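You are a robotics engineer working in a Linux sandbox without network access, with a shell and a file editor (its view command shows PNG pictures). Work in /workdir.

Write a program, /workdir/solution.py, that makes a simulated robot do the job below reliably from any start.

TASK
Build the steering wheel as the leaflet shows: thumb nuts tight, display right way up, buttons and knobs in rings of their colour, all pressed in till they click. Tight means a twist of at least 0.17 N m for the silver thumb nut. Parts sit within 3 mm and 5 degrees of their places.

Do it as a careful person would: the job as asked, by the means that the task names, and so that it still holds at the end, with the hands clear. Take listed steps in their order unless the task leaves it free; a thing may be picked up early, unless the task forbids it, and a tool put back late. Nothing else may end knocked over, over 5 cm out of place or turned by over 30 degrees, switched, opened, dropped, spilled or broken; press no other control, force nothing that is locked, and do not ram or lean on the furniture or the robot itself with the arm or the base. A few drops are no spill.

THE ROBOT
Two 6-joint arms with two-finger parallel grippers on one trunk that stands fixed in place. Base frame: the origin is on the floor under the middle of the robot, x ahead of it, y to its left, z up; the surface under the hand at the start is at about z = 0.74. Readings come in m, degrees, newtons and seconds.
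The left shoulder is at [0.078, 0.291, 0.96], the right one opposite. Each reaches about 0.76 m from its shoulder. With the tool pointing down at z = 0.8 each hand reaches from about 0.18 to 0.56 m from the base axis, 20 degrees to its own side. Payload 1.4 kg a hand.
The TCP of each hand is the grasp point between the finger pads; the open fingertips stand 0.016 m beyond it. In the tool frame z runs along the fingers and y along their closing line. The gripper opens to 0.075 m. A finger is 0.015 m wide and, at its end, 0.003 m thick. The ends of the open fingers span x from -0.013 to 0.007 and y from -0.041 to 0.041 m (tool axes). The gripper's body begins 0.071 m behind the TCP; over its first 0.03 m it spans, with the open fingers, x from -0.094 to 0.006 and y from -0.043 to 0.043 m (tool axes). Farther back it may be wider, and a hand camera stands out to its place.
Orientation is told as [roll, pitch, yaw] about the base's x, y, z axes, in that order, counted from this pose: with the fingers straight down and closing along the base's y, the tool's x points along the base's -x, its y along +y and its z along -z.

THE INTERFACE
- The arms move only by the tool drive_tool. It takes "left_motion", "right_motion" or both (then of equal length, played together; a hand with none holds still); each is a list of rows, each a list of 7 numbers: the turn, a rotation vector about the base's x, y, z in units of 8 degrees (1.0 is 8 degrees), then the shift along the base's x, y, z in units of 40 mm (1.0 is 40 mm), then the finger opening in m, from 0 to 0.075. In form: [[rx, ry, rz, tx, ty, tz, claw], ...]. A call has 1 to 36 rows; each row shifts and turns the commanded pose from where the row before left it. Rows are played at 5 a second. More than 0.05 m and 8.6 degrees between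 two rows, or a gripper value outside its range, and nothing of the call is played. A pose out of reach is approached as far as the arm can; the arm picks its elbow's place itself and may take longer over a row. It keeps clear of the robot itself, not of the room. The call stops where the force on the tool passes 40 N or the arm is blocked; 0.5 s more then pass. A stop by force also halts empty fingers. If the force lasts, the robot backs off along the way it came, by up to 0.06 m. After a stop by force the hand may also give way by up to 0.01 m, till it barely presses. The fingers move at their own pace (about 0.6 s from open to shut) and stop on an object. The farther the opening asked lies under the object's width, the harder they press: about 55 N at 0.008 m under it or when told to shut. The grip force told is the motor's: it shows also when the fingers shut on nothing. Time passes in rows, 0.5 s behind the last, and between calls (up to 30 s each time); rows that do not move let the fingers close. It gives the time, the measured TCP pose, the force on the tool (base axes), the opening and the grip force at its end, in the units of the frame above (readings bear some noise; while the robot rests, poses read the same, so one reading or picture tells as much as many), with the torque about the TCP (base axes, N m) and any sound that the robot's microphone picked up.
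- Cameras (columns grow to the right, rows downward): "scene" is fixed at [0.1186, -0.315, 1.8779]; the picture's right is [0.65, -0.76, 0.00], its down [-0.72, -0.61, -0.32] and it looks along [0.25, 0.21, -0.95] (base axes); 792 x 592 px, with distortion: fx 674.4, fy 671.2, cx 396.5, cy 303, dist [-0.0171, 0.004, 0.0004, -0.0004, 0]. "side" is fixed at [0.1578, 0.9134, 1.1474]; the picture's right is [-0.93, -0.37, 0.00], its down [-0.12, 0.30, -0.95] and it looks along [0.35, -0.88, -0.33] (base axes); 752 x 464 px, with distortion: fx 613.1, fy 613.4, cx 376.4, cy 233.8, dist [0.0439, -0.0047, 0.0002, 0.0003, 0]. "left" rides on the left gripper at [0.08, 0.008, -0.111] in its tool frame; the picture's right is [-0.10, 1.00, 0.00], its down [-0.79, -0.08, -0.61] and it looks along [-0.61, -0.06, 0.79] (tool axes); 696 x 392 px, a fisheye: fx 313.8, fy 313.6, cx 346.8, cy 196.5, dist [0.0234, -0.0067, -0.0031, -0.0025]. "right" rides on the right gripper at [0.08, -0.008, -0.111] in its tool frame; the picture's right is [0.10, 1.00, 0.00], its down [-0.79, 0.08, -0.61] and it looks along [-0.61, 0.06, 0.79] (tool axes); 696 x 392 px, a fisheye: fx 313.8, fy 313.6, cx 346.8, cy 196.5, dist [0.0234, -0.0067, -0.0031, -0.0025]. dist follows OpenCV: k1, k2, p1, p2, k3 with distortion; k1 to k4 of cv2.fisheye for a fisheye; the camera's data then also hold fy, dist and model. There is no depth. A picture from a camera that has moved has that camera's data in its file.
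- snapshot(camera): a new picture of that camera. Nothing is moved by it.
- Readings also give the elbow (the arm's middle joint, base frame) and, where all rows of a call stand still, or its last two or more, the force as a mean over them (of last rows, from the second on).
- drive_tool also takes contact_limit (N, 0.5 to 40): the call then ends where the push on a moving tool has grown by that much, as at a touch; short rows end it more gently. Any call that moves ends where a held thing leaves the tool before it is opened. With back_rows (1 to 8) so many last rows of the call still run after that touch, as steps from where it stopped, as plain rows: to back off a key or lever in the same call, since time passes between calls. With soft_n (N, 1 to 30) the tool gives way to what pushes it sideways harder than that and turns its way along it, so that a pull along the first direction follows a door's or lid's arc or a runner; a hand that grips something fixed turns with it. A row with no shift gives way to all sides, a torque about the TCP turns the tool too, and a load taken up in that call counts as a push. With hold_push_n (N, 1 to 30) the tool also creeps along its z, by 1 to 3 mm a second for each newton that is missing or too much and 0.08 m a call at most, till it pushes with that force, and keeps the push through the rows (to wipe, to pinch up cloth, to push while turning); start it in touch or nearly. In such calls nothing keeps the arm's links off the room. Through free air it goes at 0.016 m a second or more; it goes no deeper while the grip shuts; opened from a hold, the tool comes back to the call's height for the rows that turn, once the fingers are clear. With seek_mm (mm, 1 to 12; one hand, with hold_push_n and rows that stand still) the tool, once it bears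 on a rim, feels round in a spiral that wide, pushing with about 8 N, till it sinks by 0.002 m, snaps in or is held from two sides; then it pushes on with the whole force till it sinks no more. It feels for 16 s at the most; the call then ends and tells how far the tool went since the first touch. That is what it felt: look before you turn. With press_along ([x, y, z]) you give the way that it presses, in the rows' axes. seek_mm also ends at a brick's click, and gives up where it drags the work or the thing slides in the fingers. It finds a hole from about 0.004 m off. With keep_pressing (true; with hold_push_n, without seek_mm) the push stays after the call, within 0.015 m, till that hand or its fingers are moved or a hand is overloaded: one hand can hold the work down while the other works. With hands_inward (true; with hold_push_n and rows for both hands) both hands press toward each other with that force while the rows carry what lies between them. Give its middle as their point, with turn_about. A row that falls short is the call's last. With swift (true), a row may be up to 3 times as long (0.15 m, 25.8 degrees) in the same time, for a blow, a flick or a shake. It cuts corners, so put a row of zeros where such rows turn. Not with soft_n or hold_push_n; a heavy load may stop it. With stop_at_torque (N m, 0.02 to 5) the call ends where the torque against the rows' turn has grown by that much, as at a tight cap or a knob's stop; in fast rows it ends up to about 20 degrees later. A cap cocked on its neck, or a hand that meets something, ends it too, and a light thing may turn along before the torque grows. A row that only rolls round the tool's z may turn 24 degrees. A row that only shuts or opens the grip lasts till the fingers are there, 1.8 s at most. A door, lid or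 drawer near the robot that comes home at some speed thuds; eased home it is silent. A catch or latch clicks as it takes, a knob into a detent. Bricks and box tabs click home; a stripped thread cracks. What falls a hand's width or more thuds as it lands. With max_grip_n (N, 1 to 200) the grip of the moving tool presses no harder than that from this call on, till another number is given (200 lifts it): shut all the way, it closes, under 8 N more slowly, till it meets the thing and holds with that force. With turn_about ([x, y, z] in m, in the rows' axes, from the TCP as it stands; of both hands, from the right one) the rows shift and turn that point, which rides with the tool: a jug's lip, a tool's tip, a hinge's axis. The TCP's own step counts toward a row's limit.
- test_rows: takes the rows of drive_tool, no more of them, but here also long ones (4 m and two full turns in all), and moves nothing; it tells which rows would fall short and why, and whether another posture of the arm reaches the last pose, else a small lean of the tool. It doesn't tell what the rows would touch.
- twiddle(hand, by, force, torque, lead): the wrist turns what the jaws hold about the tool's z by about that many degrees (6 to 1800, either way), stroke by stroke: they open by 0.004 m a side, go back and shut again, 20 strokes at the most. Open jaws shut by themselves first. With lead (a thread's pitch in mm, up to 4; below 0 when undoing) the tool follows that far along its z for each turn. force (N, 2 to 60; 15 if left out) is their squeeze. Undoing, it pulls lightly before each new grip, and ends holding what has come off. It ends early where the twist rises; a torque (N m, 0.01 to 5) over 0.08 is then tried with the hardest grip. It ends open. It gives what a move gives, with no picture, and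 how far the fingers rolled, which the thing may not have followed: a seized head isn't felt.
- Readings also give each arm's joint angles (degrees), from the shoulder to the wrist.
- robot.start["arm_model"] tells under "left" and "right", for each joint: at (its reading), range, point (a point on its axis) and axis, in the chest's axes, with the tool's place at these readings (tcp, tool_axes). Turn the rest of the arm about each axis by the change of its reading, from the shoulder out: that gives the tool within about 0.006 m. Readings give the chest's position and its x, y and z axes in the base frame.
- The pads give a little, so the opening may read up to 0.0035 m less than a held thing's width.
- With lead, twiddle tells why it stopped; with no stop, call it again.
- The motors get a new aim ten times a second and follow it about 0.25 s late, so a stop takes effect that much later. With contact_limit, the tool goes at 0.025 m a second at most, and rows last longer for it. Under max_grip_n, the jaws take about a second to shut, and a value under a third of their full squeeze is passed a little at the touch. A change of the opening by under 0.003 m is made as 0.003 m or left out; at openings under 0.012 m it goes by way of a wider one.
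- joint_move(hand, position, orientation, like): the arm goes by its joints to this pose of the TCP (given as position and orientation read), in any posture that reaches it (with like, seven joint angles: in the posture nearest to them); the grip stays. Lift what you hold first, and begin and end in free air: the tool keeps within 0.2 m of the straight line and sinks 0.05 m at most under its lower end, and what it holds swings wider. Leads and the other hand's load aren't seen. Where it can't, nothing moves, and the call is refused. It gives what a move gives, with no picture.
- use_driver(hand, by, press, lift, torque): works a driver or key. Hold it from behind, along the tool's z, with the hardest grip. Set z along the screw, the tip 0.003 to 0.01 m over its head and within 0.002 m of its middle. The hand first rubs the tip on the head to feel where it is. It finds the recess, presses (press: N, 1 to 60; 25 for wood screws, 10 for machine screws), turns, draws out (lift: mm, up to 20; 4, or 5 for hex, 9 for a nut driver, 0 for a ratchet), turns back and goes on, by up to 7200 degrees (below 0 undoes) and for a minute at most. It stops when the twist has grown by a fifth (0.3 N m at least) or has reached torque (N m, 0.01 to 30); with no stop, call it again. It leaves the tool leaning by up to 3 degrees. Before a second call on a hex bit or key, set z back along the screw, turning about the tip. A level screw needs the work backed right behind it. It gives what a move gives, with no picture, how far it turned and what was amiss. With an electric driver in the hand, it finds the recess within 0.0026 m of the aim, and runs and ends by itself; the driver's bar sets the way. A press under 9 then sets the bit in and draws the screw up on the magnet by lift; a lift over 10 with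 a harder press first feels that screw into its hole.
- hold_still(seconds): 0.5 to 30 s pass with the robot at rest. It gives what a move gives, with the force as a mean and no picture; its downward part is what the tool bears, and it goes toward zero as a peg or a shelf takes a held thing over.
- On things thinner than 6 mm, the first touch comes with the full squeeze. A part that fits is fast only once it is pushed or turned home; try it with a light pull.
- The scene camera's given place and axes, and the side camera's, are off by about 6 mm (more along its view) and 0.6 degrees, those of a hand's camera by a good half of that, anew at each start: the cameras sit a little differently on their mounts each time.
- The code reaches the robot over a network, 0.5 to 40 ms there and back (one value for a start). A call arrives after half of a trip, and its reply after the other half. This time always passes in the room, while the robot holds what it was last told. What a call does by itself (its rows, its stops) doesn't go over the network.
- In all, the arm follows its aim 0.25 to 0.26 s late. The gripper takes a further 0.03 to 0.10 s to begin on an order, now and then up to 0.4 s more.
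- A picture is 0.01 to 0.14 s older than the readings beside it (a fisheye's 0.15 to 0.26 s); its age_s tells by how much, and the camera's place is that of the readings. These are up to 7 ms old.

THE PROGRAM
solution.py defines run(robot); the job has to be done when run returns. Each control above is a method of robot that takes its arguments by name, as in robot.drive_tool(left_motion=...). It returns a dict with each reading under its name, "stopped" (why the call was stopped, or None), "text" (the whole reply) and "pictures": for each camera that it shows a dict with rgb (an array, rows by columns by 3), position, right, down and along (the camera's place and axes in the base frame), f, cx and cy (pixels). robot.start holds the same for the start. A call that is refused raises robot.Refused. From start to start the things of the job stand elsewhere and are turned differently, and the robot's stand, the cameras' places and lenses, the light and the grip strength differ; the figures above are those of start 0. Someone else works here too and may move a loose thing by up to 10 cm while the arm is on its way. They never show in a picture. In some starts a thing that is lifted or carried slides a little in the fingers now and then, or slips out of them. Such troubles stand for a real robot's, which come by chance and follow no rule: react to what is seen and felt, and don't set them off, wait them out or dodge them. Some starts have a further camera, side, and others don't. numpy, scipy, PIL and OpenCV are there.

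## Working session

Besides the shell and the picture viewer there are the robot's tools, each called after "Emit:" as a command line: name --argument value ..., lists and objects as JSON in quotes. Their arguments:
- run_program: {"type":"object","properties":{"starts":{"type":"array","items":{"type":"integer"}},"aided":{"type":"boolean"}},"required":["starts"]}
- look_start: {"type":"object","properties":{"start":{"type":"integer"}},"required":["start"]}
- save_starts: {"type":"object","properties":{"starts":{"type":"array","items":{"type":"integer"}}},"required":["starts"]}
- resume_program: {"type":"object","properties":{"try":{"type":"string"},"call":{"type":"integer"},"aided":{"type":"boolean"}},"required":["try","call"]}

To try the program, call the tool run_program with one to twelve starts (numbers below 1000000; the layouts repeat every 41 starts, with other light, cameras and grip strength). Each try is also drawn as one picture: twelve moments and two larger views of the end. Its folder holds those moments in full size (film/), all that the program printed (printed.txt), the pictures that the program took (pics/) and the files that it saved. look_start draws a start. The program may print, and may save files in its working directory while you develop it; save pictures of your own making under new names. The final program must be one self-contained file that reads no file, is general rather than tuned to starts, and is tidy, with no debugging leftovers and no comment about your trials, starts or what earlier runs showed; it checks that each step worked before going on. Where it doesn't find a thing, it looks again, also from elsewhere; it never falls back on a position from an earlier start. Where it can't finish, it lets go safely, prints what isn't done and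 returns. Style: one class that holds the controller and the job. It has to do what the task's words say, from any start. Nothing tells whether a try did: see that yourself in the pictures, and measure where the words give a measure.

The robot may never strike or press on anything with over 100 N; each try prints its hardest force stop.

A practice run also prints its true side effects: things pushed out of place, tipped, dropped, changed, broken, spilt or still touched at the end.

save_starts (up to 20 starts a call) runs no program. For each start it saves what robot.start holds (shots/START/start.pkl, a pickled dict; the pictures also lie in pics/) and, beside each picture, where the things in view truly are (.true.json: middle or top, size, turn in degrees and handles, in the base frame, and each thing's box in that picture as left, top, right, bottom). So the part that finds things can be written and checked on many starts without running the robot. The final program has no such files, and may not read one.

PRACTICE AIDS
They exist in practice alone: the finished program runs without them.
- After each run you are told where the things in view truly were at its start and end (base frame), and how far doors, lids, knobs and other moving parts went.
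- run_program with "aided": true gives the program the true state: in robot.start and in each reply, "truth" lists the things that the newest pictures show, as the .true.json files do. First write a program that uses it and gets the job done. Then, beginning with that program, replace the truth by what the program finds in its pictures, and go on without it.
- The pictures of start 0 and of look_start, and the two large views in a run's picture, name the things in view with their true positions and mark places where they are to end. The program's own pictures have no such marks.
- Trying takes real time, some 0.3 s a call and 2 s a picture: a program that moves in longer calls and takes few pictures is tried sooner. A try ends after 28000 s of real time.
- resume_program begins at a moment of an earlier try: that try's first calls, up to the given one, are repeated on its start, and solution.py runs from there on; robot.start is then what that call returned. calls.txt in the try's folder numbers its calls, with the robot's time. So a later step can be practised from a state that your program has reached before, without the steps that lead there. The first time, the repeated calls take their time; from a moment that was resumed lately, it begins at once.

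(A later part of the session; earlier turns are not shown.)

```bash
cd /workdir && cat src/p5_parts.py
```

```text
# ---------------------------------------------------------------- the things of the job
# The jig's frame has its origin on the table under the hub, x to the right and y away from the robot.
# A part's frame has its origin on the face that comes to rest, with z up.

TABLE = 0.74
STUDS = ((27, 10), (-27, 10), (0, -26))
STUD_TIP = 82
DARK = np.array([-0.7, -0.7, -0.7])
SILVER = ((0.8, 0.8, 1.2), (-7, 0, 7))
WOOD = (5, 0, -5)
RINGS = {"white": (-62, 36), "blue": (62, 36), "yellow": (-65, 72), "orange": (65, 72), "red": (-98, 62),
         "green": (98, 62), "purple": (-54, -36), "gold": (54, -36)}
KNOBS = ("purple", "gold")
BUTTONS = tuple(colour for colour in RINGS if colour not in KNOBS)
CLICKING = ("button", "knob", "display", "grip")
RING_CONTRAST = {"red": (2, 0, 0), "yellow": (0.9, 0.9, 0), "white": (0.5, 0.5, 0.5), "green": (0, 2, 0),
                 "orange": (1.4, 0, 0), "blue": (0, 0, 2), "purple": (1, 0, 1.5), "gold": (0.9, 0.9, 0)}
CAP_CONTRAST = {"red": (2, -2, 0), "yellow": (0.7, 0.7, -1.4), "white": SILVER, "green": (-2, 2, 0),
                "orange": (1.3, 0, -1.3), "blue": (-1, 0, 1), "purple": (0, -1.5, 1.5), "gold": (0.7, 0.7, -1.4)}
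ANY_TURN = tuple(range(0, 360, 15))


def holes(centres, radius, z, contrast=(-1, -1, -1)):
    return [mark(circle(x, y, radius), z, contrast, 0.005) for x, y in centres]


def box_outline(half_x, half_y, radius):
    return rounded(rectangle(radius - half_x, half_x - radius, radius - half_y, half_y - radius), radius)


def turned_body(profile, contrast):
    """A convex body of revolution from pairs of radius and height."""
    return solid(np.concatenate([at_height(circle(0, 0, radius), z) for radius, z in profile]), contrast, 0.005)


def lying(height, axis="y", tilt=0.0, odds=1.0):
    """A way to rest on a level top, and how readily it is believed."""
    return shift(z=height * MM) @ spin(axis, tilt), odds


def holds(places, lows, pitches=np.arange(-28, 57, 4)):
    """Tool poses for these pinches at all pitches, with the fingers' lowest point at each of the heights; the first is the best."""
    index, low, pitch = combinations(range(len(places)), lows, pitches)
    x, y, yaw, width, slant = np.array([(*middle, *more) for middle, *more in places])[index.astype(int)].T
    leans = tool_pose((0, 0, 0), yaw, pitch) @ pose(-PAD)
    return {"poses": shift(x * MM, y * MM, low * MM - lowest(leans, FINGER_TIPS)) @ leans, "widths": width * MM,
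            "fault": slant / 50 + np.hypot(x, y) / 400 + (pitch - 8) ** 2 / 4000 + (low != lows[0]), "lying": np.zeros(len(x), bool)}


def some(ways, chosen):
    return {key: column[chosen] for key, column in ways.items()}


def overhang(ways):
    """How far the fingertips of these holds reach under the part's lower face."""
    return np.maximum(abs(ways["poses"][:, 2, 1]) * ways["widths"] / 2 - lowest(ways["poses"], FINGER_TIPS), 0.0)


def one_way(T, width):
    return {"poses": T[None], "widths": np.array([width])}


def corner_holds(outline, low):
    """Pinches from each corner of a rounded triangle to the side that lies opposite, square to it or at a slant."""
    points, places = along_loop(at_height(outline, 0), 0.5)[0][:, :2], []
    for (corner, facing), slant in itertools.product(zip(STUDS, (-53.1, 53.1, 0)), range(-24, 25, 8)):
        frame = spin("z", facing + slant)[:2, :2]
        across, along = ((points - corner) @ frame).T
        near, far = along[abs(across) < 7].min(), along[abs(across) < 7].max()
        if far - near < 66:
            places += [(corner + frame[:, 1] * (near + far) / 2, facing + slant + flip, far - near, slant ** 2 / 8) for flip in (0, 180)]
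    return holds(places, [low])


def round_holds(radius, height, low):
    """Ways to hold a round part that stands, and one that lies with its x downward; the steepest of these can seat it."""
    yaw, pitch = np.array([(0, pitch) for pitch in range(54, 111, 4)] + [(180, -pitch) for pitch in range(46, 103, 4)]).T
    leans, steep = tool_pose((0, 0, 0), yaw, pitch), (0 < pitch) & (pitch < 78)
    tips, z = carry(leans, FINGER_TIPS), height / 2 * MM - carry(leans, [PAD])[:, 0, 2]
    z = np.where(steep, np.maximum(z, 1.2 * MM - tips[..., 2].min(1)), z)
    on_its_side = {"poses": shift((radius - 1.8) * MM - tips[..., 0].max(1), 0, z) @ leans, "widths": np.full(len(z), 2 * radius * MM),
                   "fault": 0.3 + steep * (pitch - 58) ** 2 / 1500, "lying": np.ones(len(z), bool)}
    return joined(holds([((0, 0), yaw, 2 * radius, 0) for yaw in ANY_TURN], [low]), on_its_side)


def long_holds(width):
    return holds([((x, 0), yaw, width, abs(x)) for x in (0, -12, 12) for yaw in (0, 180)], [2.5])


def leaning_holds(width, height, overlap=4.5):
    """Pinches from the foot of a block's near side to its far upper edge, for a hand that leans to reach far."""
    roll, yaw, pitch, skew = combinations(range(4, 23, 2), (0, 180), range(24, 57, 4), (0, 4, 8))
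    cos, sin = np.cos(np.radians(roll)), np.sin(np.radians(roll))
    foot = np.minimum((height * cos - width * sin - overlap) / cos, 2.5)
    near, far = np.maximum(foot, 0) * sin - width / 2 * cos, width / 2 * cos + height * sin
    poses = spin("x", roll) @ shift(0, (near + far) / 2 * MM, (width / 2 * sin + foot * cos) * MM) @ touching(tool_pose((0, 0, 0), yaw, pitch))
    return {"poses": spin("z", skew * np.sign(poses[:, 0, 2])) @ poses, "widths": (far - near + skew / 8) * MM,
            "fault": 0.2 + (roll / 25) ** 2 + (pitch - 8) ** 2 / 8000 + skew / 100, "lying": np.zeros(len(roll), bool)}


def joined(*tables):
    return {key: np.concatenate([ways[key] for ways in tables]) for key in tables[0]}


def skin_of(item):
    """Points all over a small part; a long one is taken without its pins."""
    if is_round(item):
        corners = corners_of(item["shape"])
        return np.linspace(corners, corners * (1, 1, 0) + item["core"], 4).reshape(-1, 3)
    corners = item["shape"][0]["points"]
    section = corners[ConvexHull(corners[:, 1:]).vertices] * (0, 1, 1)
    section = np.concatenate([section, along_loop(section, 3 * MM)[0]])
    return np.linspace(*(section + (sign * (corners[:, 0].max() - 3 * MM), 0, 0) for sign in (1, -1)), 45).reshape(-1, 3)


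def rough_holds(item, T, floor):
    """Pinches on a part at T from any side and at a slant, as deep as the floor lets them go."""
    long, skin = is_long(item), skin_of(item)
    yaw, pitch, roll, outward = combinations(range(0, 360, 6 if long else 12), (-32, -16, 0, 16, 30, 38, 44, 49), range(-40, 41, 4), range(1 + long))
    poses = inverse(T) @ tool_pose(carry(T, item["core"]), yaw, pitch, roll) @ pose(-PAD)
    along, _, up = np.degrees(np.arcsin(np.minimum(abs(poses[:, :3, 1]), 1.0))).T
    poses[:, 0, 3] -= outward * np.sign(poses[:, 0, 2]) * np.maximum(skin[:, 0].max() - (10 + 0.5 * along) * MM, 0.0)
    slant = (along / 45) ** 2 + (up / item["slant"]) ** 2 if long else np.minimum(up, 90 - up) / 90
    fault = slant + (pitch - 8) ** 2 / 4000 + roll ** 2 / 1500 + 0.2 * outward
    fit = np.maximum(*(joint_room(arm_angles(hand, T @ poses @ shift(z=-0.02))) for hand in HANDS)) > -4
    if long:
        fit &= (along < (31 if floor > TABLE else 54)) & (up < item["slant"])
    best = np.flatnonzero(fit)[np.argsort(fault[fit])[:3000]]
    poses, fault, leans = poses[best], fault[best], T @ poses[best]
    x, y, z = np.moveaxis(carry(inverse(poses), skin).astype(np.float32), -1, 0)
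    lifts = unit(leans[:, 2, :3] * (1, 0, 1))
    across = (unit(poses[:, :3, 1] * (not long, 1, 1)) @ skin.T).astype(np.float32)

    def reaches(values, rise):
        """The extremes of these values among the points that the fingers cover when they have risen by so much."""
        u, w = x - (rise * lifts[:, 0])[:, None], 15.5 * MM - z + (rise * lifts[:, 2])[:, None]
        covered = (w > np.maximum(0.2 * (4.5 * MM - u), 0)) & (u < 7 * MM) & (u > -4 * MM - 0.87 * w)
        return np.array([np.where(covered, sign * values, -1.0).max(1) for sign in (1, -1)])

    rise = 0.0
    for _ in range(2):
        sides = reaches(y, rise - 1 * MM)
        widths, middles = sides.sum(0), (sides[0] - sides[1]) / 2
        tips = lowest(leans @ shift(y=middles), FINGER_TIPS) - abs(leans[:, 2, 1]) * opening_for(leans, widths) / 2
        rise = np.maximum(floor - 0.5 * MM - tips, 0.0) / np.linalg.norm(leans[:, 2, :3:2], axis=1)
    missed = [(np.array([across.max(1), -across.min(1)]) - reaches(across, rise + margin * MM)).max(0) / MM for margin in (2.0, 5.0)]
    ways = {"poses": poses @ pose(rise[:, None] * lifts) @ shift(y=middles), "widths": widths, "fault": fault + 0.15 * np.minimum(missed[1], 4)}
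    return some(ways, (widths < WIDE_OPEN - 0.007) & (missed[0] < 1.5))


def thing(name, shape, paint, around, rests, turns=(0,), **more):
    """A thing's edges, its colours, points just off it, its ways to rest and the turns that leave it the same."""
    return {"name": name, "shape": shape, "paint": paint, "halo": around, "turns": turns,
            "rests": [T for T, _ in rests], "odds": [odds for _, odds in rests], "proud": 0.0, "lay": [0], "shows": 0.5, **more}


def jig():
    base, hub, label = rectangle(-139.8, 139.8, -85.1, 39.5), circle(0, 0, 37, 48), rectangle(-30.3, 30.3, -82.9, -69.4)
    shape = [wall(base, 0, 7, (-2.2, 0, 1.2)), mark(label, 7, (1.6, 0.4, -0.6)), mark(hub, 40, SILVER),
             prism(base, 0, 6.8), prism(circle(0, 0, 36.5), 34, 39.8), prism(circle(0, 0, 27), 7, 34)]
    shape += [prism(circle(x, -52.4, 6), 7, 58, ((1.5, 1, 0), (-5, 0, 6))) for x in (-105.4, 105.4)]
    shape += [prism(circle(x, y, 3, 8), 40, STUD_TIP) for x, y in STUDS]
    shape += [prism(circle(x, y, 6.5, 8), 7, 10) for x in (-128, 128) for y in (-74, 28)]
    paint = [patch(base, 7, "grey", 1, 4, [circle(0, 0, 50), label]), patch(hub, 40, "white", 0.6)]
    spikes = np.array([(x, y, STUD_TIP) for x, y in STUDS] + [(x, -52.4, 58) for x in (-105.4, 105.4)]) * MM
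    return thing("jig", shape, paint, halo(base, 3, (6, 12, 20)), [lying(0)], top=(base, 7, "grey"), spikes=spikes)


def board(name, half_x, half_y, height, radius, centres, sockets, covered=()):
    """A wooden board with holes that parts stand in."""
    outline = rectangle(-half_x, half_x, -half_y, half_y)
    shape = [prism(outline, 0, height, WOOD, 0.02)] + holes(centres, radius, height)
    return thing(name, shape, [patch(outline, height, "wood", 1, 3, covered)], halo(outline, height / 2, (7, 13, 22)),
                 [lying(0)], top=(outline, height, "wood"),
                 sockets=[(kind, shift(x * MM, y * MM, height * MM) @ spin("z", yaw)) for kind, x, y, yaw in sockets])


def rack():
    centres = [(x, 0) for x in range(-120, 121, 48)]
    return board("rack", 140, 20, 18, 6.3, centres, [("button", x, y, 0) for x, y in centres])


def tray():
    centres = [(-95, 20), (-95, -20), (-37, 20), (-37, -20), (35, 32), (85, 32), (30, -32), (90, -32)]
    sockets = [("grip", -95, 0, 90), ("grip", -37, 0, 90), ("display", 60, 32, 0), ("knob", 30, -32, 0), ("knob", 90, -32, 0)]
    return board("tray", 120, 60, 12, 3.8, centres, sockets, [rectangle(15, 105, 5, 60)])


def leaflet():
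    sheet, rest = rectangle(-210, 210, 0, 297), lying(3, "x", 60)
    panels = [rectangle(112, 190, 18, 68), rectangle(20, 85, 28, 68), rectangle(-185, -125, 212, 232), rectangle(125, 178, 216, 238)]
    bench, _, _ = patch(rectangle(-210, 210, -30, 0), 1, "bench")
    paint = [patch(panel, 0, "dark") for panel in panels] + [patch(sheet, 0, "paper", 2, 4, panels)]
    return thing("leaflet", [prism(sheet, -4, 0, SILVER, 0.02)], paint + [(carry(inverse(rest[0]), bench), "bench", 2)],
                 halo(panels[0], 0, 12), [rest], ground="paper")


def paddle_bar():
    outline = mirrored([(8.8, -37.7), (14.3, -35.3), (34.1, -18.6), (39.2, -15.1), (46.6, -12.8), (76, -10), (78.3, -32.8),
                        (80.9, -34.9), (95.3, -30.4), (97.8, -22.8), (97.9, 24.8), (95.4, 32.7), (81.7, 37), (78.4, 36.3),
                        (76.5, 16.5), (37.4, 22)])
    pieces = (rectangle(-98, -77, -34, 36), rectangle(77, 98, -34, 36), rectangle(-77, 77, -11, 19),
              np.array([(-38, -11), (-10, -37), (10, -37), (38, -11)]))
    shape = [wall(outline, 0, 4, (-0.9, 0, 0.9), 0.012)] + holes(STUDS, 3.45, 4, (1.2, 0, -1.2))
    lobes = [((x, y), yaw, 20, 0) for x in (-87.5, 87.5) for y in (-23, 27) for yaw in (90, -90)]
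    return thing("paddle bar", shape + [prism(piece, 0.5, 3.9) for piece in pieces], [patch(outline, 4, "blue")],
                 halo(outline, 2, (4, 8)), [lying(22), lying(0, odds=0.8)], kind="plate", depth=(STUD_TIP - 40) * MM, seat=shift(z=40 * MM),
                 holds=holds(lobes, [-5, 0.7]), lay=[], blocks=rectangle(-60, 60, -40, 40))


def wheel_plate():
    outline = mirrored([(39.4, -61.8), (74.8, -62), (88.6, -63.2), (100.5, -65.7), (110.5, -67.4), (119.8, -63.4), (128, -56.7),
                        (130.3, -44.9), (130.9, -9.3), (130.2, 28.2), (128.1, 52.1), (121.5, 66.7), (112.2, 80.4),
                        (97.2, 85.7), (78.8, 89.1), (39.4, 89.7)])
    shape, paint = [wall(outline, 0, 4, DARK), prism(outline * 0.98, 0.5, 3.9)], [patch(outline, 4, "black", 1, 4)]
    for colour, (x, y) in RINGS.items():
        outer, inner = (14.5, 10.9) if colour in KNOBS else (11.25, 7.4)
        contrast = np.array(RING_CONTRAST[colour])
        shape += [mark(circle(x, y, outer, 32), 4, contrast), mark(circle(x, y, inner, 32), 4, -contrast)]
        paint.append((at_height(circle(x, y, (outer + inner) / 2, 10), 4) * MM, colour, 0.06))
    rims = [((x, -8), yaw, 29.5, 0) for x in (-115, 115) for yaw in (90, -90)]
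    return thing("wheel plate", shape, paint, halo(outline, 2, (5, 10, 18)), [lying(22), lying(0, odds=0.8)], top=(outline, 4, "black"),
                 kind="plate", depth=(STUD_TIP - 58) * MM, seat=shift(z=58 * MM), holds=holds(rims, [-5, 0.7]), lay=[], blocks=rectangle(-60, 60, -40, 40))


def triangle(name, colour, height, seat, low):
    outline = rounded(STUDS, 9.25, 24)
    if colour == "white":
        shape = [mark(outline, height, SILVER, 0.008), prism(outline, 0, height)]
    else:
        shape = [prism(outline, 0, height, (1.2, -1.2, 0), 0.008)]
    return thing(name, shape + holes(STUDS, 3.35, height), [patch(outline, height, colour, 1, 2, [circle(*stud, 3) for stud in STUDS])],
                 halo(outline, height * 0.7, 6), [lying(0)], top=(outline, height, colour), kind="plate",
                 depth=(STUD_TIP - seat) * MM, seat=shift(z=seat * MM), holds=corner_holds(outline, low))


def thumb_nut(number):
    outline = circle(0, 0, 11.22, 24)
    shape = [mark(outline, 12.5, SILVER, 0.005), prism(outline, 0, 12.5)] + holes([(0, 0)], 3.04, 12.5)
    paint = [patch(outline, 12.5, "white", 1, 1.5, [circle(0, 0, 3.5)]), patch(circle(0, 0, 1.6), 12.2, "dark", 0.4, 0)]
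    return thing(f"thumb nut {number + 1}", shape, paint, halo(outline, 8, 7), [lying(0), lying(11, "y", 90, 0.75)], ANY_TURN,
                 kind="nut", depth=12 * MM, proud=6 * MM, seat=shift(*np.r_[STUDS[number], 70] * MM), holds=round_holds(11, 12.5, 2.5),
                 core=6.3 * MM * UP, lay=[0, 1], shows=0.8)


def button(colour):
    shape = [turned_body([(8.88, 0), (8.88, 9.1), (6, 12.55)], CAP_CONTRAST[colour]),
             turned_body([(4.6, -11.9), (5.48, -10.9), (5.48, 0)], (-1, -1, 0))]
    return thing(colour + " button", shape, [(ball(6, 6.5), colour, 1), (ball(3.3, -7.5), "dark", 0.5)], ball(17, 6.5),
                 [lying(9, "y", 90), lying(8.6, "y", 73), lying(12.1, odds=0.85), lying(13.1, "y", 180, 0.8)], ANY_TURN,
                 kind="button", depth=12 * MM, proud=1 * MM, seat=shift(*np.r_[RINGS[colour], 62] * MM), holds=round_holds(9, 9.3, 2),
                 core=4.7 * MM * UP, lay=[0, 1])


def knob(colour):
    shape = [turned_body([(11.1, 0), (11.1, 11.3), (8.6, 14)], CAP_CONTRAST[colour]), prism(circle(0, 0, 4, 8), -8, 0)]
    paint = [patch(circle(0, 0, 11), 7, colour)]
    return thing(colour + " knob", shape, paint, ball(20, 7), [lying(8), lying(11.1, "y", 90, 0.75), lying(8.4, "y", 49, 0.75), lying(14, "y", 180, 0.75)], ANY_TURN,
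                 kind="knob", depth=8 * MM, proud=1 * MM, seat=shift(*np.r_[RINGS[colour], 62] * MM), holds=round_holds(11, 11.3, 2.5),
                 core=5.7 * MM * UP, lay=[0, 1])


def display():
    outline, screen = box_outline(41, 21.5, 3), rectangle(-35.3, 35.3, -16.3, 10.9)
    shape = [prism(outline, 0, 15.5, (-0.7, -0.7, 0), 0.025), mark(screen, 15.5, (0, 1, 0), 0.006)]
    paint = [patch(screen, 15.5, "screen"), patch(outline, 15.5, "dark", 1, 1.2, [screen])]
    return thing("display", shape + [prism(circle(x, 0, 3, 8), -8, 0) for x in (-25, 25)], paint, halo(outline, 10, 5),
                 [lying(8), lying(7.3, "x", 23, 0.85), lying(7.3, "x", -23, 0.85)],
                 kind="display", depth=8 * MM, proud=1.5 * MM, seat=shift(0, 62 * MM, 62 * MM),
                 holds=joined(long_holds(44), leaning_holds(44, 16)), core=8 * MM * UP, slant=23)


def grip(side):
    corner = 5.7 * unit(np.array([(1, 0, 0), (0, 1, 0), (0, 0, 1), (1, 1, 1), *itertools.permutations((0.87, 0.5, 0))]))
    body = np.concatenate([(corner + (40.7, 8.3, 3.5)) * signs for signs in itertools.product((1, -1), repeat=3)]) + 9.2 * UP
    shape = [solid(body, ((-3.2, 0, 2.5), (1.2, 1.2, 1.2)), 0.008)] + [prism(circle(x, 0, 2.8, 8), -8, 0, DARK, 0.003) for x in (-20, 20)]
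    outline = box_outline(46, 14, 3)
    paint = [patch(outline, 9.2, "rubber", 1, 3), (np.array([(x, 0, z) for x in (-20, 20) for z in (-3.5, -6)]) * MM, "rubber", 0.2)]
    return thing(side + " grip", shape, paint, halo(outline, 9.2, 7),
                 [lying(8), lying(7.6, "x", 42, 0.95), lying(14, "x", 90, 0.95), lying(18.4, "x", 180, 0.7)], (0, 180),
                 kind="grip", depth=8 * MM, proud=1.5 * MM, seat=shift(-116 * MM * side_of(side), -10 * MM, 62 * MM) @ spin("z", 90),
                 holds=long_holds(28), core=9.2 * MM * UP, slant=70, lay=[0, 2], unseen_on=("grey", "black"), shows=0.8)


def make_fixtures():
    return [jig(), rack(), tray(), leaflet()]


def make_parts():
    """The parts in the leaflet's order, each with its seat on the jig and the ways to hold it."""
    plates = [paddle_bar(), triangle("spacer", "white", 14, 44, 3), wheel_plate(), triangle("clamp plate", "red", 8, 62, 1.2)]
    return (plates + [thumb_nut(number) for number in range(3)] + [button(colour) for colour in BUTTONS]
            + [knob(colour) for colour in KNOBS] + [display()] + [grip(side) for side in HANDS])


def corners_of(shape):
    return np.concatenate([feature["points"] for feature in shape])


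def middle_of(item):
    return item["paint"][0][0].mean(0)


def is_round(item):
    return item["turns"] is ANY_TURN


def is_long(item):
    return "core" in item and not is_round(item)


def facing(item, poses, eye):
    """These poses of a thing; a long part is rolled about its core to face the eye."""
    if not is_long(item):
        return poses
    _, y, z = (np.einsum("ij,ijk->ik", eye - poses[:, :3, 3], poses[:, :3, :3]) - item["core"]).T
    return poses @ pose(item["core"]) @ spin("x", np.degrees(np.arctan2(-y, z))) @ pose(-item["core"])


def lies(item, T):
    """Whether a round part is on its side."""
    return is_round(item) & (abs(T[..., 2, 2]) < 0.75)


def alike(item, A, B):
    """Whether two poses of a thing are much the same."""
    agreement = (A[:3, :3] * (B @ spin("z", item["turns"]))[:, :3, :3]).sum(2)
    return (np.linalg.norm(carry(A, middle_of(item)) - carry(B, middle_of(item))) < 0.018
            and ((agreement[:, 0] > 0.8) & (agreement[:, 2] > 0.975)).any())


def squared(item, T, width):
    """A part's pose T in the tool's frame once the fingers have shut to this width; None if that fits none of its holds."""
    ways = item["holds"]
    misfit = abs(ways["widths"] - 1 * MM - width)
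    if misfit.min() > 2 * MM:
        return None
    if is_round(item):
        T = T @ spin("z", heading(T[1, :2]) - 90)
        T = T @ spin("z", 180 * (T[2, 0] < 0))
    lines = ways["poses"][:, :3, 1] @ T[:3, :3].T
    apart = np.linalg.norm(carry(T @ ways["poses"], [PAD])[:, 0] - PAD, axis=1)
    best = np.argmin(np.arccos(np.clip(lines[:, 1], -1, 1)) + 10 * apart + 0.25 * (misfit / MM) ** 2)
    axis = np.cross(lines[best], (0, 1, 0))
    T = pose(PAD, turn(unit(axis) * math.atan2(np.linalg.norm(axis), lines[best, 1]))) @ pose(-PAD) @ T
    return shift(y=-(T @ ways["poses"][best])[1, 3]) @ T


def boxes_of(shape, T):
    """Boxes around the solids of a shape."""
    yaw, faces = heading(T[:3, 1]), [T[:3, 2]] * int(0.1 < T[2, 2] < 0.9999)
    return [box_around(carry(T, feature["points"]), yaw, faces) for feature in shape if feature["kind"] == "solid"]
```

```bash
cd /workdir && cat src/p7_core.py
```

```text
# ---------------------------------------------------------------- the controller and the job

PLAY, PLAY_MEMORY, BACKLASH = math.radians(0.35), math.radians(60), math.radians(0.12)
DETOUR = 0.7


def spread_of(*deviations):
    """A pose's covariance from three deviations in mm and three in degrees."""
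    return np.diag(np.r_[np.array(deviations[:3]) * MM, np.radians(deviations[3:])] ** 2)


FIT_NOISE = spread_of(0.25, 0.25, 0.25, 0.12, 0.12, 0.12)
SLIDE = spread_of(4, 0.7, 4, 2, 9, 3)


def lever(point, origin):
    """Turns a step about origin into the same step about point."""
    matrix = np.eye(6)
    matrix[:3, 3:] = np.cross(np.eye(3), point - origin).T
    return matrix


def upright(T):
    U, _, V = np.linalg.svd(T[:3, :3])
    return pose(T[:3, 3], U @ V)


def eased(length):
    """The shares of a way of this length after each row; no row goes farther than 1, and the first and last go less."""
    count = 1
    while True:
        speeds = np.minimum(np.minimum(np.arange(1, count + 1) / 2.0, np.arange(count, 0, -1) / 4.0), 1.0)
        if speeds.sum() >= length:
            return np.cumsum(speeds) / speeds.sum()
        count += 1


def row_length(step):
    return max(np.linalg.norm(step[:3]) / 0.04, math.degrees(np.linalg.norm(step[3:])) / 8, 1e-6)


class Trouble(Exception):
    """A step did not come off."""


class WheelBuilder:
    """Keeps one Kalman filter over the arms' errors, the cameras' mounts and the things' poses, and does the job."""

    def __init__(self, robot):
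        self.robot, self.reading = robot, robot.start
        self.fixtures, self.parts = make_fixtures(), make_parts()
        self.things = {item["name"]: item for item in self.fixtures + self.parts}
        self.known, self.seated, self.done, self.presses, self.blocks = set(), [], [], [], []
        self.parked, self.calibrated, self.brought, self.clicked = set(), set(), set(), set()
        self.bare = np.zeros(GRID.shape[:2], bool)
        self.failed_holds, self.false_places = ({name: [] for name in self.things} for _ in range(2))
        self.held, self.clicks, self.random = None, 0, np.random.default_rng(0)
        self.opening = {hand: min(max(self.reading[hand + "_grip_width"], 0.0), WIDE_OPEN) for hand in HANDS}
        self.value, self.carrier, self.slot, self.spread = {}, {}, {}, np.zeros((0, 0))
        self.told_mount, self.angles, self.aim = {}, {}, {}
        for hand in HANDS:
            told = told_tool(self.reading, hand)
            self.angles[hand], self.aim[hand] = arm_angles(hand, told), told
            self.told_mount[hand] = inverse(told) @ upright(told_camera(self.reading["pictures"][hand]))
            self.believe(hand + " offset", np.zeros(6), np.eye(6) * math.radians(2.0) ** 2)
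            self.believe(hand + " play", np.zeros(6), np.eye(6) * PLAY ** 2)
            self.believe(hand + " camera", self.told_mount[hand], spread_of(3.5, 2.5, 4, 0.3, 0.3, 0.3), hand)
            self.believe(hand + " fingers", np.eye(4), spread_of(0.1, 0.1, 0.1, 0.05, 0.05, 0.05), hand)

    # ------------------------------------------------------------ what is believed

    def believe(self, name, value, spread, carrier=None, anchor=None):
        """Starts afresh on six unknowns: joint errors, or a pose in the room or in the carrier's tool frame.
        A pose with an anchor is known against that one."""
        if name not in self.slot:
            self.slot[name] = slice(len(self.spread), len(self.spread) + 6)
            self.spread = np.pad(self.spread, (0, 6))
        rows = self.sensitivity(anchor, value[:3, 3]) if anchor else np.zeros((6, len(self.spread)))
        slot, shared = self.slot[name], rows @ self.spread
        self.spread[slot, :], self.spread[:, slot] = shared, shared.T
        self.spread[slot, slot] = shared @ rows.T + spread
        self.value[name], self.carrier[name] = value, carrier

    def loosen(self, name, spread):
        self.spread[self.slot[name], self.slot[name]] += spread

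    def joint_error(self, hand):
        return self.value[hand + " offset"] + self.value[hand + " play"]

    def tool(self, hand):
        return arm_pose(hand, self.angles[hand] + self.joint_error(hand))[0]

    def base(self):
        """The thing that the seats are measured from."""
        return "wheel plate" if "wheel plate" in self.seated else "jig"

    def seat_of(self, part):
        return self.value[self.base()] @ inverse(self.things[self.base()].get("seat", np.eye(4))) @ part["seat"]

    def where(self, name):
        if name in self.seated:
            return self.seat_of(self.things[name])
        carrier = self.carrier[name]
        return self.value[name] if carrier is None else self.tool(carrier) @ self.value[name]

    def resting(self, part):
        """Where a part is; a round one that lies is taken to have its x downward."""
        T = self.where(part["name"])
        return T @ spin("z", heading(-T[2, :2]) * lies(part, T))

    def centre(self, item):
        return carry(self.where(item["name"]), middle_of(item))

    def sensitivity(self, name, point):
        """How all the unknowns move a point that rides on this pose."""
        rows, carrier = np.zeros((6, len(self.spread))), self.carrier[name]
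        frame = np.eye(3)
        if carrier is not None:
            tool, axes = arm_pose(carrier, self.angles[carrier] + self.joint_error(carrier))
            joints = np.array([np.r_[np.cross(axis, point - origin), axis] for origin, axis in axes]).T
            rows[:, self.slot[carrier + " offset"]] = rows[:, self.slot[carrier + " play"]] = joints
            frame = tool[:3, :3]
        rows[:, self.slot[name]] = lever(point, self.where(name)[:3, 3]) @ np.kron(np.eye(2), frame)
        return rows

    def take_reading(self, reply):
        self.reading = reply
        self.clicks += sum(str(reply.get("heard")).count(sound) for sound in ("snap", "click"))
        for hand in HANDS:
            self.follow(hand, told_tool(reply, hand))

    def follow(self, hand, told):
        """The arm is now read at this pose; the farther it went, the less is known of the play in its joints."""
        angles = arm_angles(hand, told)
        moved = np.maximum(abs(angles - self.angles[hand]) - math.radians(0.1), 0.0)
        kept, slot = math.exp(-np.linalg.norm(moved) / PLAY_MEMORY), self.slot[hand + " play"]
        self.value[hand + " play"] = self.value[hand + " play"] * kept
        self.spread[slot, :] *= kept
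        self.spread[:, slot] *= kept
        self.loosen(hand + " play", np.diag((1 - kept ** 2) * PLAY ** 2 + np.minimum(moved, BACKLASH) ** 2))
        self.angles[hand] = angles

    # ------------------------------------------------------------ measuring in pictures

    def settle(self, seconds):
        self.take_reading(self.robot.hold_still(seconds=seconds))

    def snap(self, camera):
        if camera in HANDS and self.angles[camera][2] < math.radians(-35):
            self.settle(0.7)
        picture = self.robot.snapshot(camera=camera)["pictures"][camera]
        if camera in HANDS:
            self.follow(camera, upright(told_camera(picture)) @ inverse(self.told_mount[camera]))
        elif camera + " camera" not in self.value:
            self.believe(camera + " camera", upright(told_camera(picture)), spread_of(7, 7, 10, 0.6, 0.6, 0.6))
        return {**make_view(picture, self.where(camera + " camera"), self.own_solids(camera)), "name": camera}

    def own_solids(self, camera):
        """The parts of the robot that may stand in a camera's way."""
        solids = []
        for hand in HANDS:
            tool, axes = arm_pose(hand, self.angles[hand] + self.joint_error(hand))
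            solids += moved_shape(tool, gripper_solids(self.reading[hand + "_grip_width"]))
            if hand != camera:
                solids += link_solids(axes) + moved_shape(tool, [prism(rectangle(-94, 103, -45, 45), -190, -90)])
        return solids

    def things_screens(self, but=None):
        return [planes for name in sorted(self.known - {but}) for planes in screens_of(self.things[name]["shape"], self.where(name))]

    def screens(self, view, but=None):
        """The planes of the solids that may hide a thing from a view's camera."""
        own = [] if but == view["name"] + " fingers" else self.own_solids(view["name"])
        return [body["planes"] for body in own] + self.things_screens(but)

    def relation(self, view, name):
        """How the unknowns move a thing against a view's camera, and the covariance of that."""
        point = self.where(name)[:3, 3]
        rows = self.sensitivity(name, point) - self.sensitivity(view["name"] + " camera", point)
        return rows, rows @ self.spread @ rows.T + spread_of(0.05, 0.05, 0.05, 0.02, 0.02, 0.02)

    def measure(self, view, name, shape=None, tries=0):
        """Fits a thing's edges to a view within what is known of it, beginning there and at so many random poses around."""
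        T, view["camera"] = self.where(name), self.where(view["name"] + " camera")
        (rows, doubt), screens = self.relation(view, name), self.screens(view, name)
        distance = np.linalg.norm(T[:3, 3] - view["camera"][:3, 3])
        reach = int(np.clip(2.5 * math.sqrt(np.trace(doubt[:3, :3])) * view["picture"]["f"] / distance, 5, 26))
        starts = [nudge(T, step) for step in [np.zeros(6), *self.random.multivariate_normal(np.zeros(6), doubt, tries)]]
        fits = [fit_shape(view, shape or self.things[name]["shape"], T, doubt, screens, reach, start) for start in starts]
        most = max(fit["count"] for fit in fits)
        for fit in fits:
            step, whole = step_between(T, fit["pose"]), min(fit["count"] / (0.85 * most), 1.0) if fit["count"] >= 20 else 0.0
            fit.update(rows=rows, doubt=doubt, step=step, merit=fit["share"] * whole - 0.004 * step @ np.linalg.solve(doubt, step))
        return max(fits, key=lambda fit: fit["merit"])

    def accept(self, fit):
        """Lets a fit correct all that is believed."""
        rows, doubt, information = fit["rows"], fit["doubt"], fit["information"]
        tempered = np.linalg.solve(np.eye(6) + information @ FIT_NOISE, information)
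        surprise = np.linalg.solve(np.eye(6) + information @ FIT_NOISE, (inverse(doubt) + information) @ fit["step"])
        damping, gain = inverse(np.eye(6) + tempered @ doubt), self.spread @ rows.T
        change = gain @ damping @ surprise
        self.spread = self.spread - gain @ damping @ tempered @ gain.T
        self.spread = (self.spread + self.spread.T) / 2
        for name, slot in self.slot.items():
            value = self.value[name]
            self.value[name] = value + change[slot] if value.ndim == 1 else nudge(value, change[slot])

    def observe(self, view, name, slack=np.zeros((6, 6)), least=0.45, shape=None):
        """Measures a thing and, if enough of its edges are found, believes the result. It may have moved by the slack."""
        fit = self.measure(view, name, shape)
        if fit["merit"] < 0.85 and fit["count"]:
            self.loosen(name, slack)
            wider = self.measure(view, name, shape, 12)
            small = name in self.things and is_round(self.things[name]) and self.carrier[name]
            if wider["merit"] > max(fit["merit"] + (0.2 if small else 0.08), least):
                fit = wider
            else:
                self.loosen(name, -slack)
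        if fit["merit"] > least:
            self.accept(fit)
        return fit["merit"] > least

    def see(self, hand, name):
        """Measures a thing with a hand's camera; if it does not show, once more when the arm has come to rest."""
        if self.observe(self.snap(hand), name):
            return True
        self.settle(1.0)
        self.loosen(hand + " play", np.eye(6) * PLAY ** 2)
        return self.observe(self.snap(hand), name, least=0.6)

    # ------------------------------------------------------------ finding things

    def tops(self):
        names = [name for name in self.things if name in self.known and (name in self.seated or "seat" not in self.things[name])]
        return [(self.where(name), self.things[name]["top"]) for name in names if "top" in self.things[name]]

    def sockets(self, item):
        """Where a part may stand in holes: on a board, or at its seat once it has been brought there."""
        return [self.where(board["name"]) @ T for board in self.fixtures if board["name"] in self.known
                for kind, T in board.get("sockets", ()) if kind == item.get("kind")] + (
            [self.seat_of(item) @ shift(z=item["proud"] / 2)] if item["name"] in self.brought else [])

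    def is_hidden(self, view, item, T, screens):
        point = carry(T, middle_of(item))[None]
        return any(hidden(view["camera"][:3, 3], point, planes, 0.0)[0] or (planes @ np.r_[point[0], 1]).max() < 1.5 * MM for planes in screens)

    def candidates(self, view, item, near=None):
        """The poses that a thing may have in a view, each with a score for its colours and its edges."""
        view["camera"] = self.where(view["name"] + " camera")
        screens, found = self.screens(view, item["name"]), []
        blind = screens_of(self.things["leaflet"]["shape"], self.where("leaflet")) if "leaflet" in self.known else ()
        for option in sightings(view, item, self.tops() if "seat" in item else (), self.sockets(item), near, blind):
            rivals = sum(other["rest"] == option["rest"] for other in found)
            if (len(found) < 10 or rivals < 3) and not self.is_hidden(view, item, option["pose"], screens):
                reach = 10 if near else 6
                fit = fit_shape(view, item["shape"], option["pose"], spread_of(3, 3, 0.1, 0.1, 0.1, 4), screens, reach)
                edges = (0.5 + 0.5 * min(fit["share"], 1.0)) ** (1 + is_long(item))
                found.append({**option, **fit, "item": item, "score": option["paint"] * edges})
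        return found

    def spot(self, view, items):
        """Looks for these things in a view and believes those that show clearly, the large ones first."""
        before = {item["name"]: self.where(item["name"])[:3, 3] for item in items if item["name"] in self.value}

        def rank(option):
            stayed = np.linalg.norm(option["pose"][:3, 3] - before.get(option["item"]["name"], 0.0)) < 0.025
            return -option["score"] * (1.3 if stayed else 1.0)

        for _, group in itertools.groupby(items, lambda item: (item.get("kind") is None, item.get("kind") == "plate")):
            for best in sorted((option for item in group for option in self.candidates(view, item)), key=rank):
                item, T = best["item"], best["pose"]
                if (best["score"] > 0.4 and item["name"] not in self.known and not self.is_hidden(view, item, T, self.screens(view))
                        and all(np.linalg.norm(T[:3, 3] - false) > 0.025 for false in self.false_places[item["name"]])):
                    self.note(view, best)

    def note(self, view, sighting):
        name, tilt = sighting["item"]["name"], 9 if lies(sighting["item"], sighting["pose"]) else 0.2
        self.believe(name, sighting["pose"], spread_of(25, 25, 0.4, tilt, tilt, 9))
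        self.known.add(name)
        rows, doubt = self.relation(view, name)
        firm = sighting["information"] + inverse(spread_of(3, 3, 3, 30, 30, 30))
        self.accept({"rows": rows, "doubt": doubt, "information": firm, "step": np.zeros(6)})

    def look_at(self, hand, target, yaw=0.0, pitch=10.0, distance=0.2):
        """A view of a point from the hand's camera, taken as nearly from this way and distance as the arm can."""
        yaws, pitches, distances = combinations(range(-120, 121, 15), range(-20, 61, 10), distance * np.array([1, 1.2, 1.5, 2]))
        leans = tool_pose((0, 0, 0), heading(target - shoulder_of(hand)) + yaws, pitches)
        cameras = leans @ self.value[hand + " camera"]
        poses = pose(target - unit(cameras[:, :3, 2] - 0.25 * cameras[:, :3, 1]) * distances[:, None] - cameras[:, :3, 3]) @ leans
        ease = self.ease(hand, shift(z=-0.02) @ poses, WIDE_OPEN, self.obstacles())
        eyes, solids = (poses @ self.value[hand + " camera"])[:, :3, 3], self.things_screens()
        covered = sum(hidden(target, eyes, planes, margin) for planes in solids for margin in (0.0, 0.02))
        cost = 3.0 * covered + ((yaws - yaw) / 40) ** 2 + ((pitches - pitch) / 35) ** 2 + ((distances - distance) / 0.08) ** 2
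        cost += 100 * np.maximum(0.5 - ease, 0)
        self.opening[hand] = WIDE_OPEN
        if ease[cost.argmin()] > 0:
            self.travel(hand, poses[cost.argmin()])
        return self.snap(hand)

    def take_turn(self, hand):
        """Makes room for this hand and, the first time, learns its errors from several views of the work."""
        self.park(other(hand))
        if hand not in self.calibrated and "jig" in self.known:
            for yaw, pitch, distance in ((0, 0, 0.3), (45, 20, 0.24), (80, -10, 0.28), (0, 35, 0.22), (-45, 20, 0.24), (-80, -10, 0.26)):
                view = self.look_at(hand, carry(self.where("jig"), (0, -0.025, 0.03)), yaw, pitch, distance)
                self.observe(view, hand + " fingers", least=0.3, shape=finger_edges(self.reading[hand + "_grip_width"]))
                if self.observe(view, self.base()):
                    self.calibrated.add(hand)

    def distrust(self, hand):
        """Has this hand learn its errors anew."""
        self.calibrated.discard(hand)
        self.loosen(hand + " offset", np.eye(6) * math.radians(0.7) ** 2)

    def views_of_the_bench(self):
        """Views that show the whole bench between them: from above with the arms aside, then from the hands."""
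        for hand in HANDS:
            self.park(hand)
        yield self.snap("scene")
        for hand in HANDS:
            self.take_turn(hand)
            for angle, reach in ((30, 0.4), (0, 0.55), (-30, 0.5), (-45, 0.33), (-5, 0.3)):
                target = shoulder_of(hand) * (1, 1, 0) + carry(spin("z", angle * side_of(hand)), (reach, 0, TABLE))
                yield self.look_at(hand, target, 0, 0, 0.33)
                if angle == 0:
                    yield self.snap("scene")

    def search(self, items):
        """Looks all over the bench until these things are found."""
        self.known -= {item["name"] for item in items}
        for view in self.views_of_the_bench():
            self.spot(view, [item for item in items if item["name"] not in self.known])
            if view["name"] == "scene":
                bench = (seen_at(view, colours_of(view)["bench"], GRID) > 0.5).astype(np.uint8)
                self.bare |= cv2.morphologyEx(bench, cv2.MORPH_CLOSE, np.ones((25, 25))) > 0
            if all(item["name"] in self.known for item in items):
                return
        for item in items:
            self.false_places[item["name"]].clear()

    def inspect(self, hand, part):
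        """Looks closely at a part until two views agree on it, and at what is around it."""
        name, target = part["name"], self.centre(part)
        distance = 0.19 + np.linalg.norm(corners_of(part["shape"]), axis=1).max()
        polls = [[{"pose": self.where(name), "score": 0.15}]]
        self.known.discard(name)

        def votes(option):
            return [max((other["score"] for other in poll if alike(part, other["pose"], option["pose"])), default=0.0) for poll in polls]

        for yaw in (40, -40, 0, 80):
            view = self.look_at(hand, target, yaw, 10, distance)
            for item in self.fixtures[1:3] + [self.things[self.base()]]:
                if item["name"] in self.known and np.linalg.norm(self.centre(item) - target) < 0.2:
                    self.observe(view, item["name"], least=0.6)
            polls.append(self.candidates(view, part, (target, 0.13)))
            best = max(polls[-1], key=lambda option: sum(votes(option)) + option["score"] / 10, default={"score": 0.0})
            if best["score"] > 0.4:
                if not (name in self.known and alike(part, best["pose"], self.where(name)) and self.observe(view, name)):
                    self.note(view, best)
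                target = self.centre(part)
                if sum(vote > 0.4 for vote in votes(best)) > 1:
                    break
        if name not in self.known:
            self.false_places[name].append(target)
            raise Trouble(f"the {name} is not where it was")
        for item in self.parts:
            if item["name"] in self.known - {name, *self.seated} and np.linalg.norm(self.centre(item) - target) < 0.07:
                self.observe(view, item["name"], least=0.6)
```

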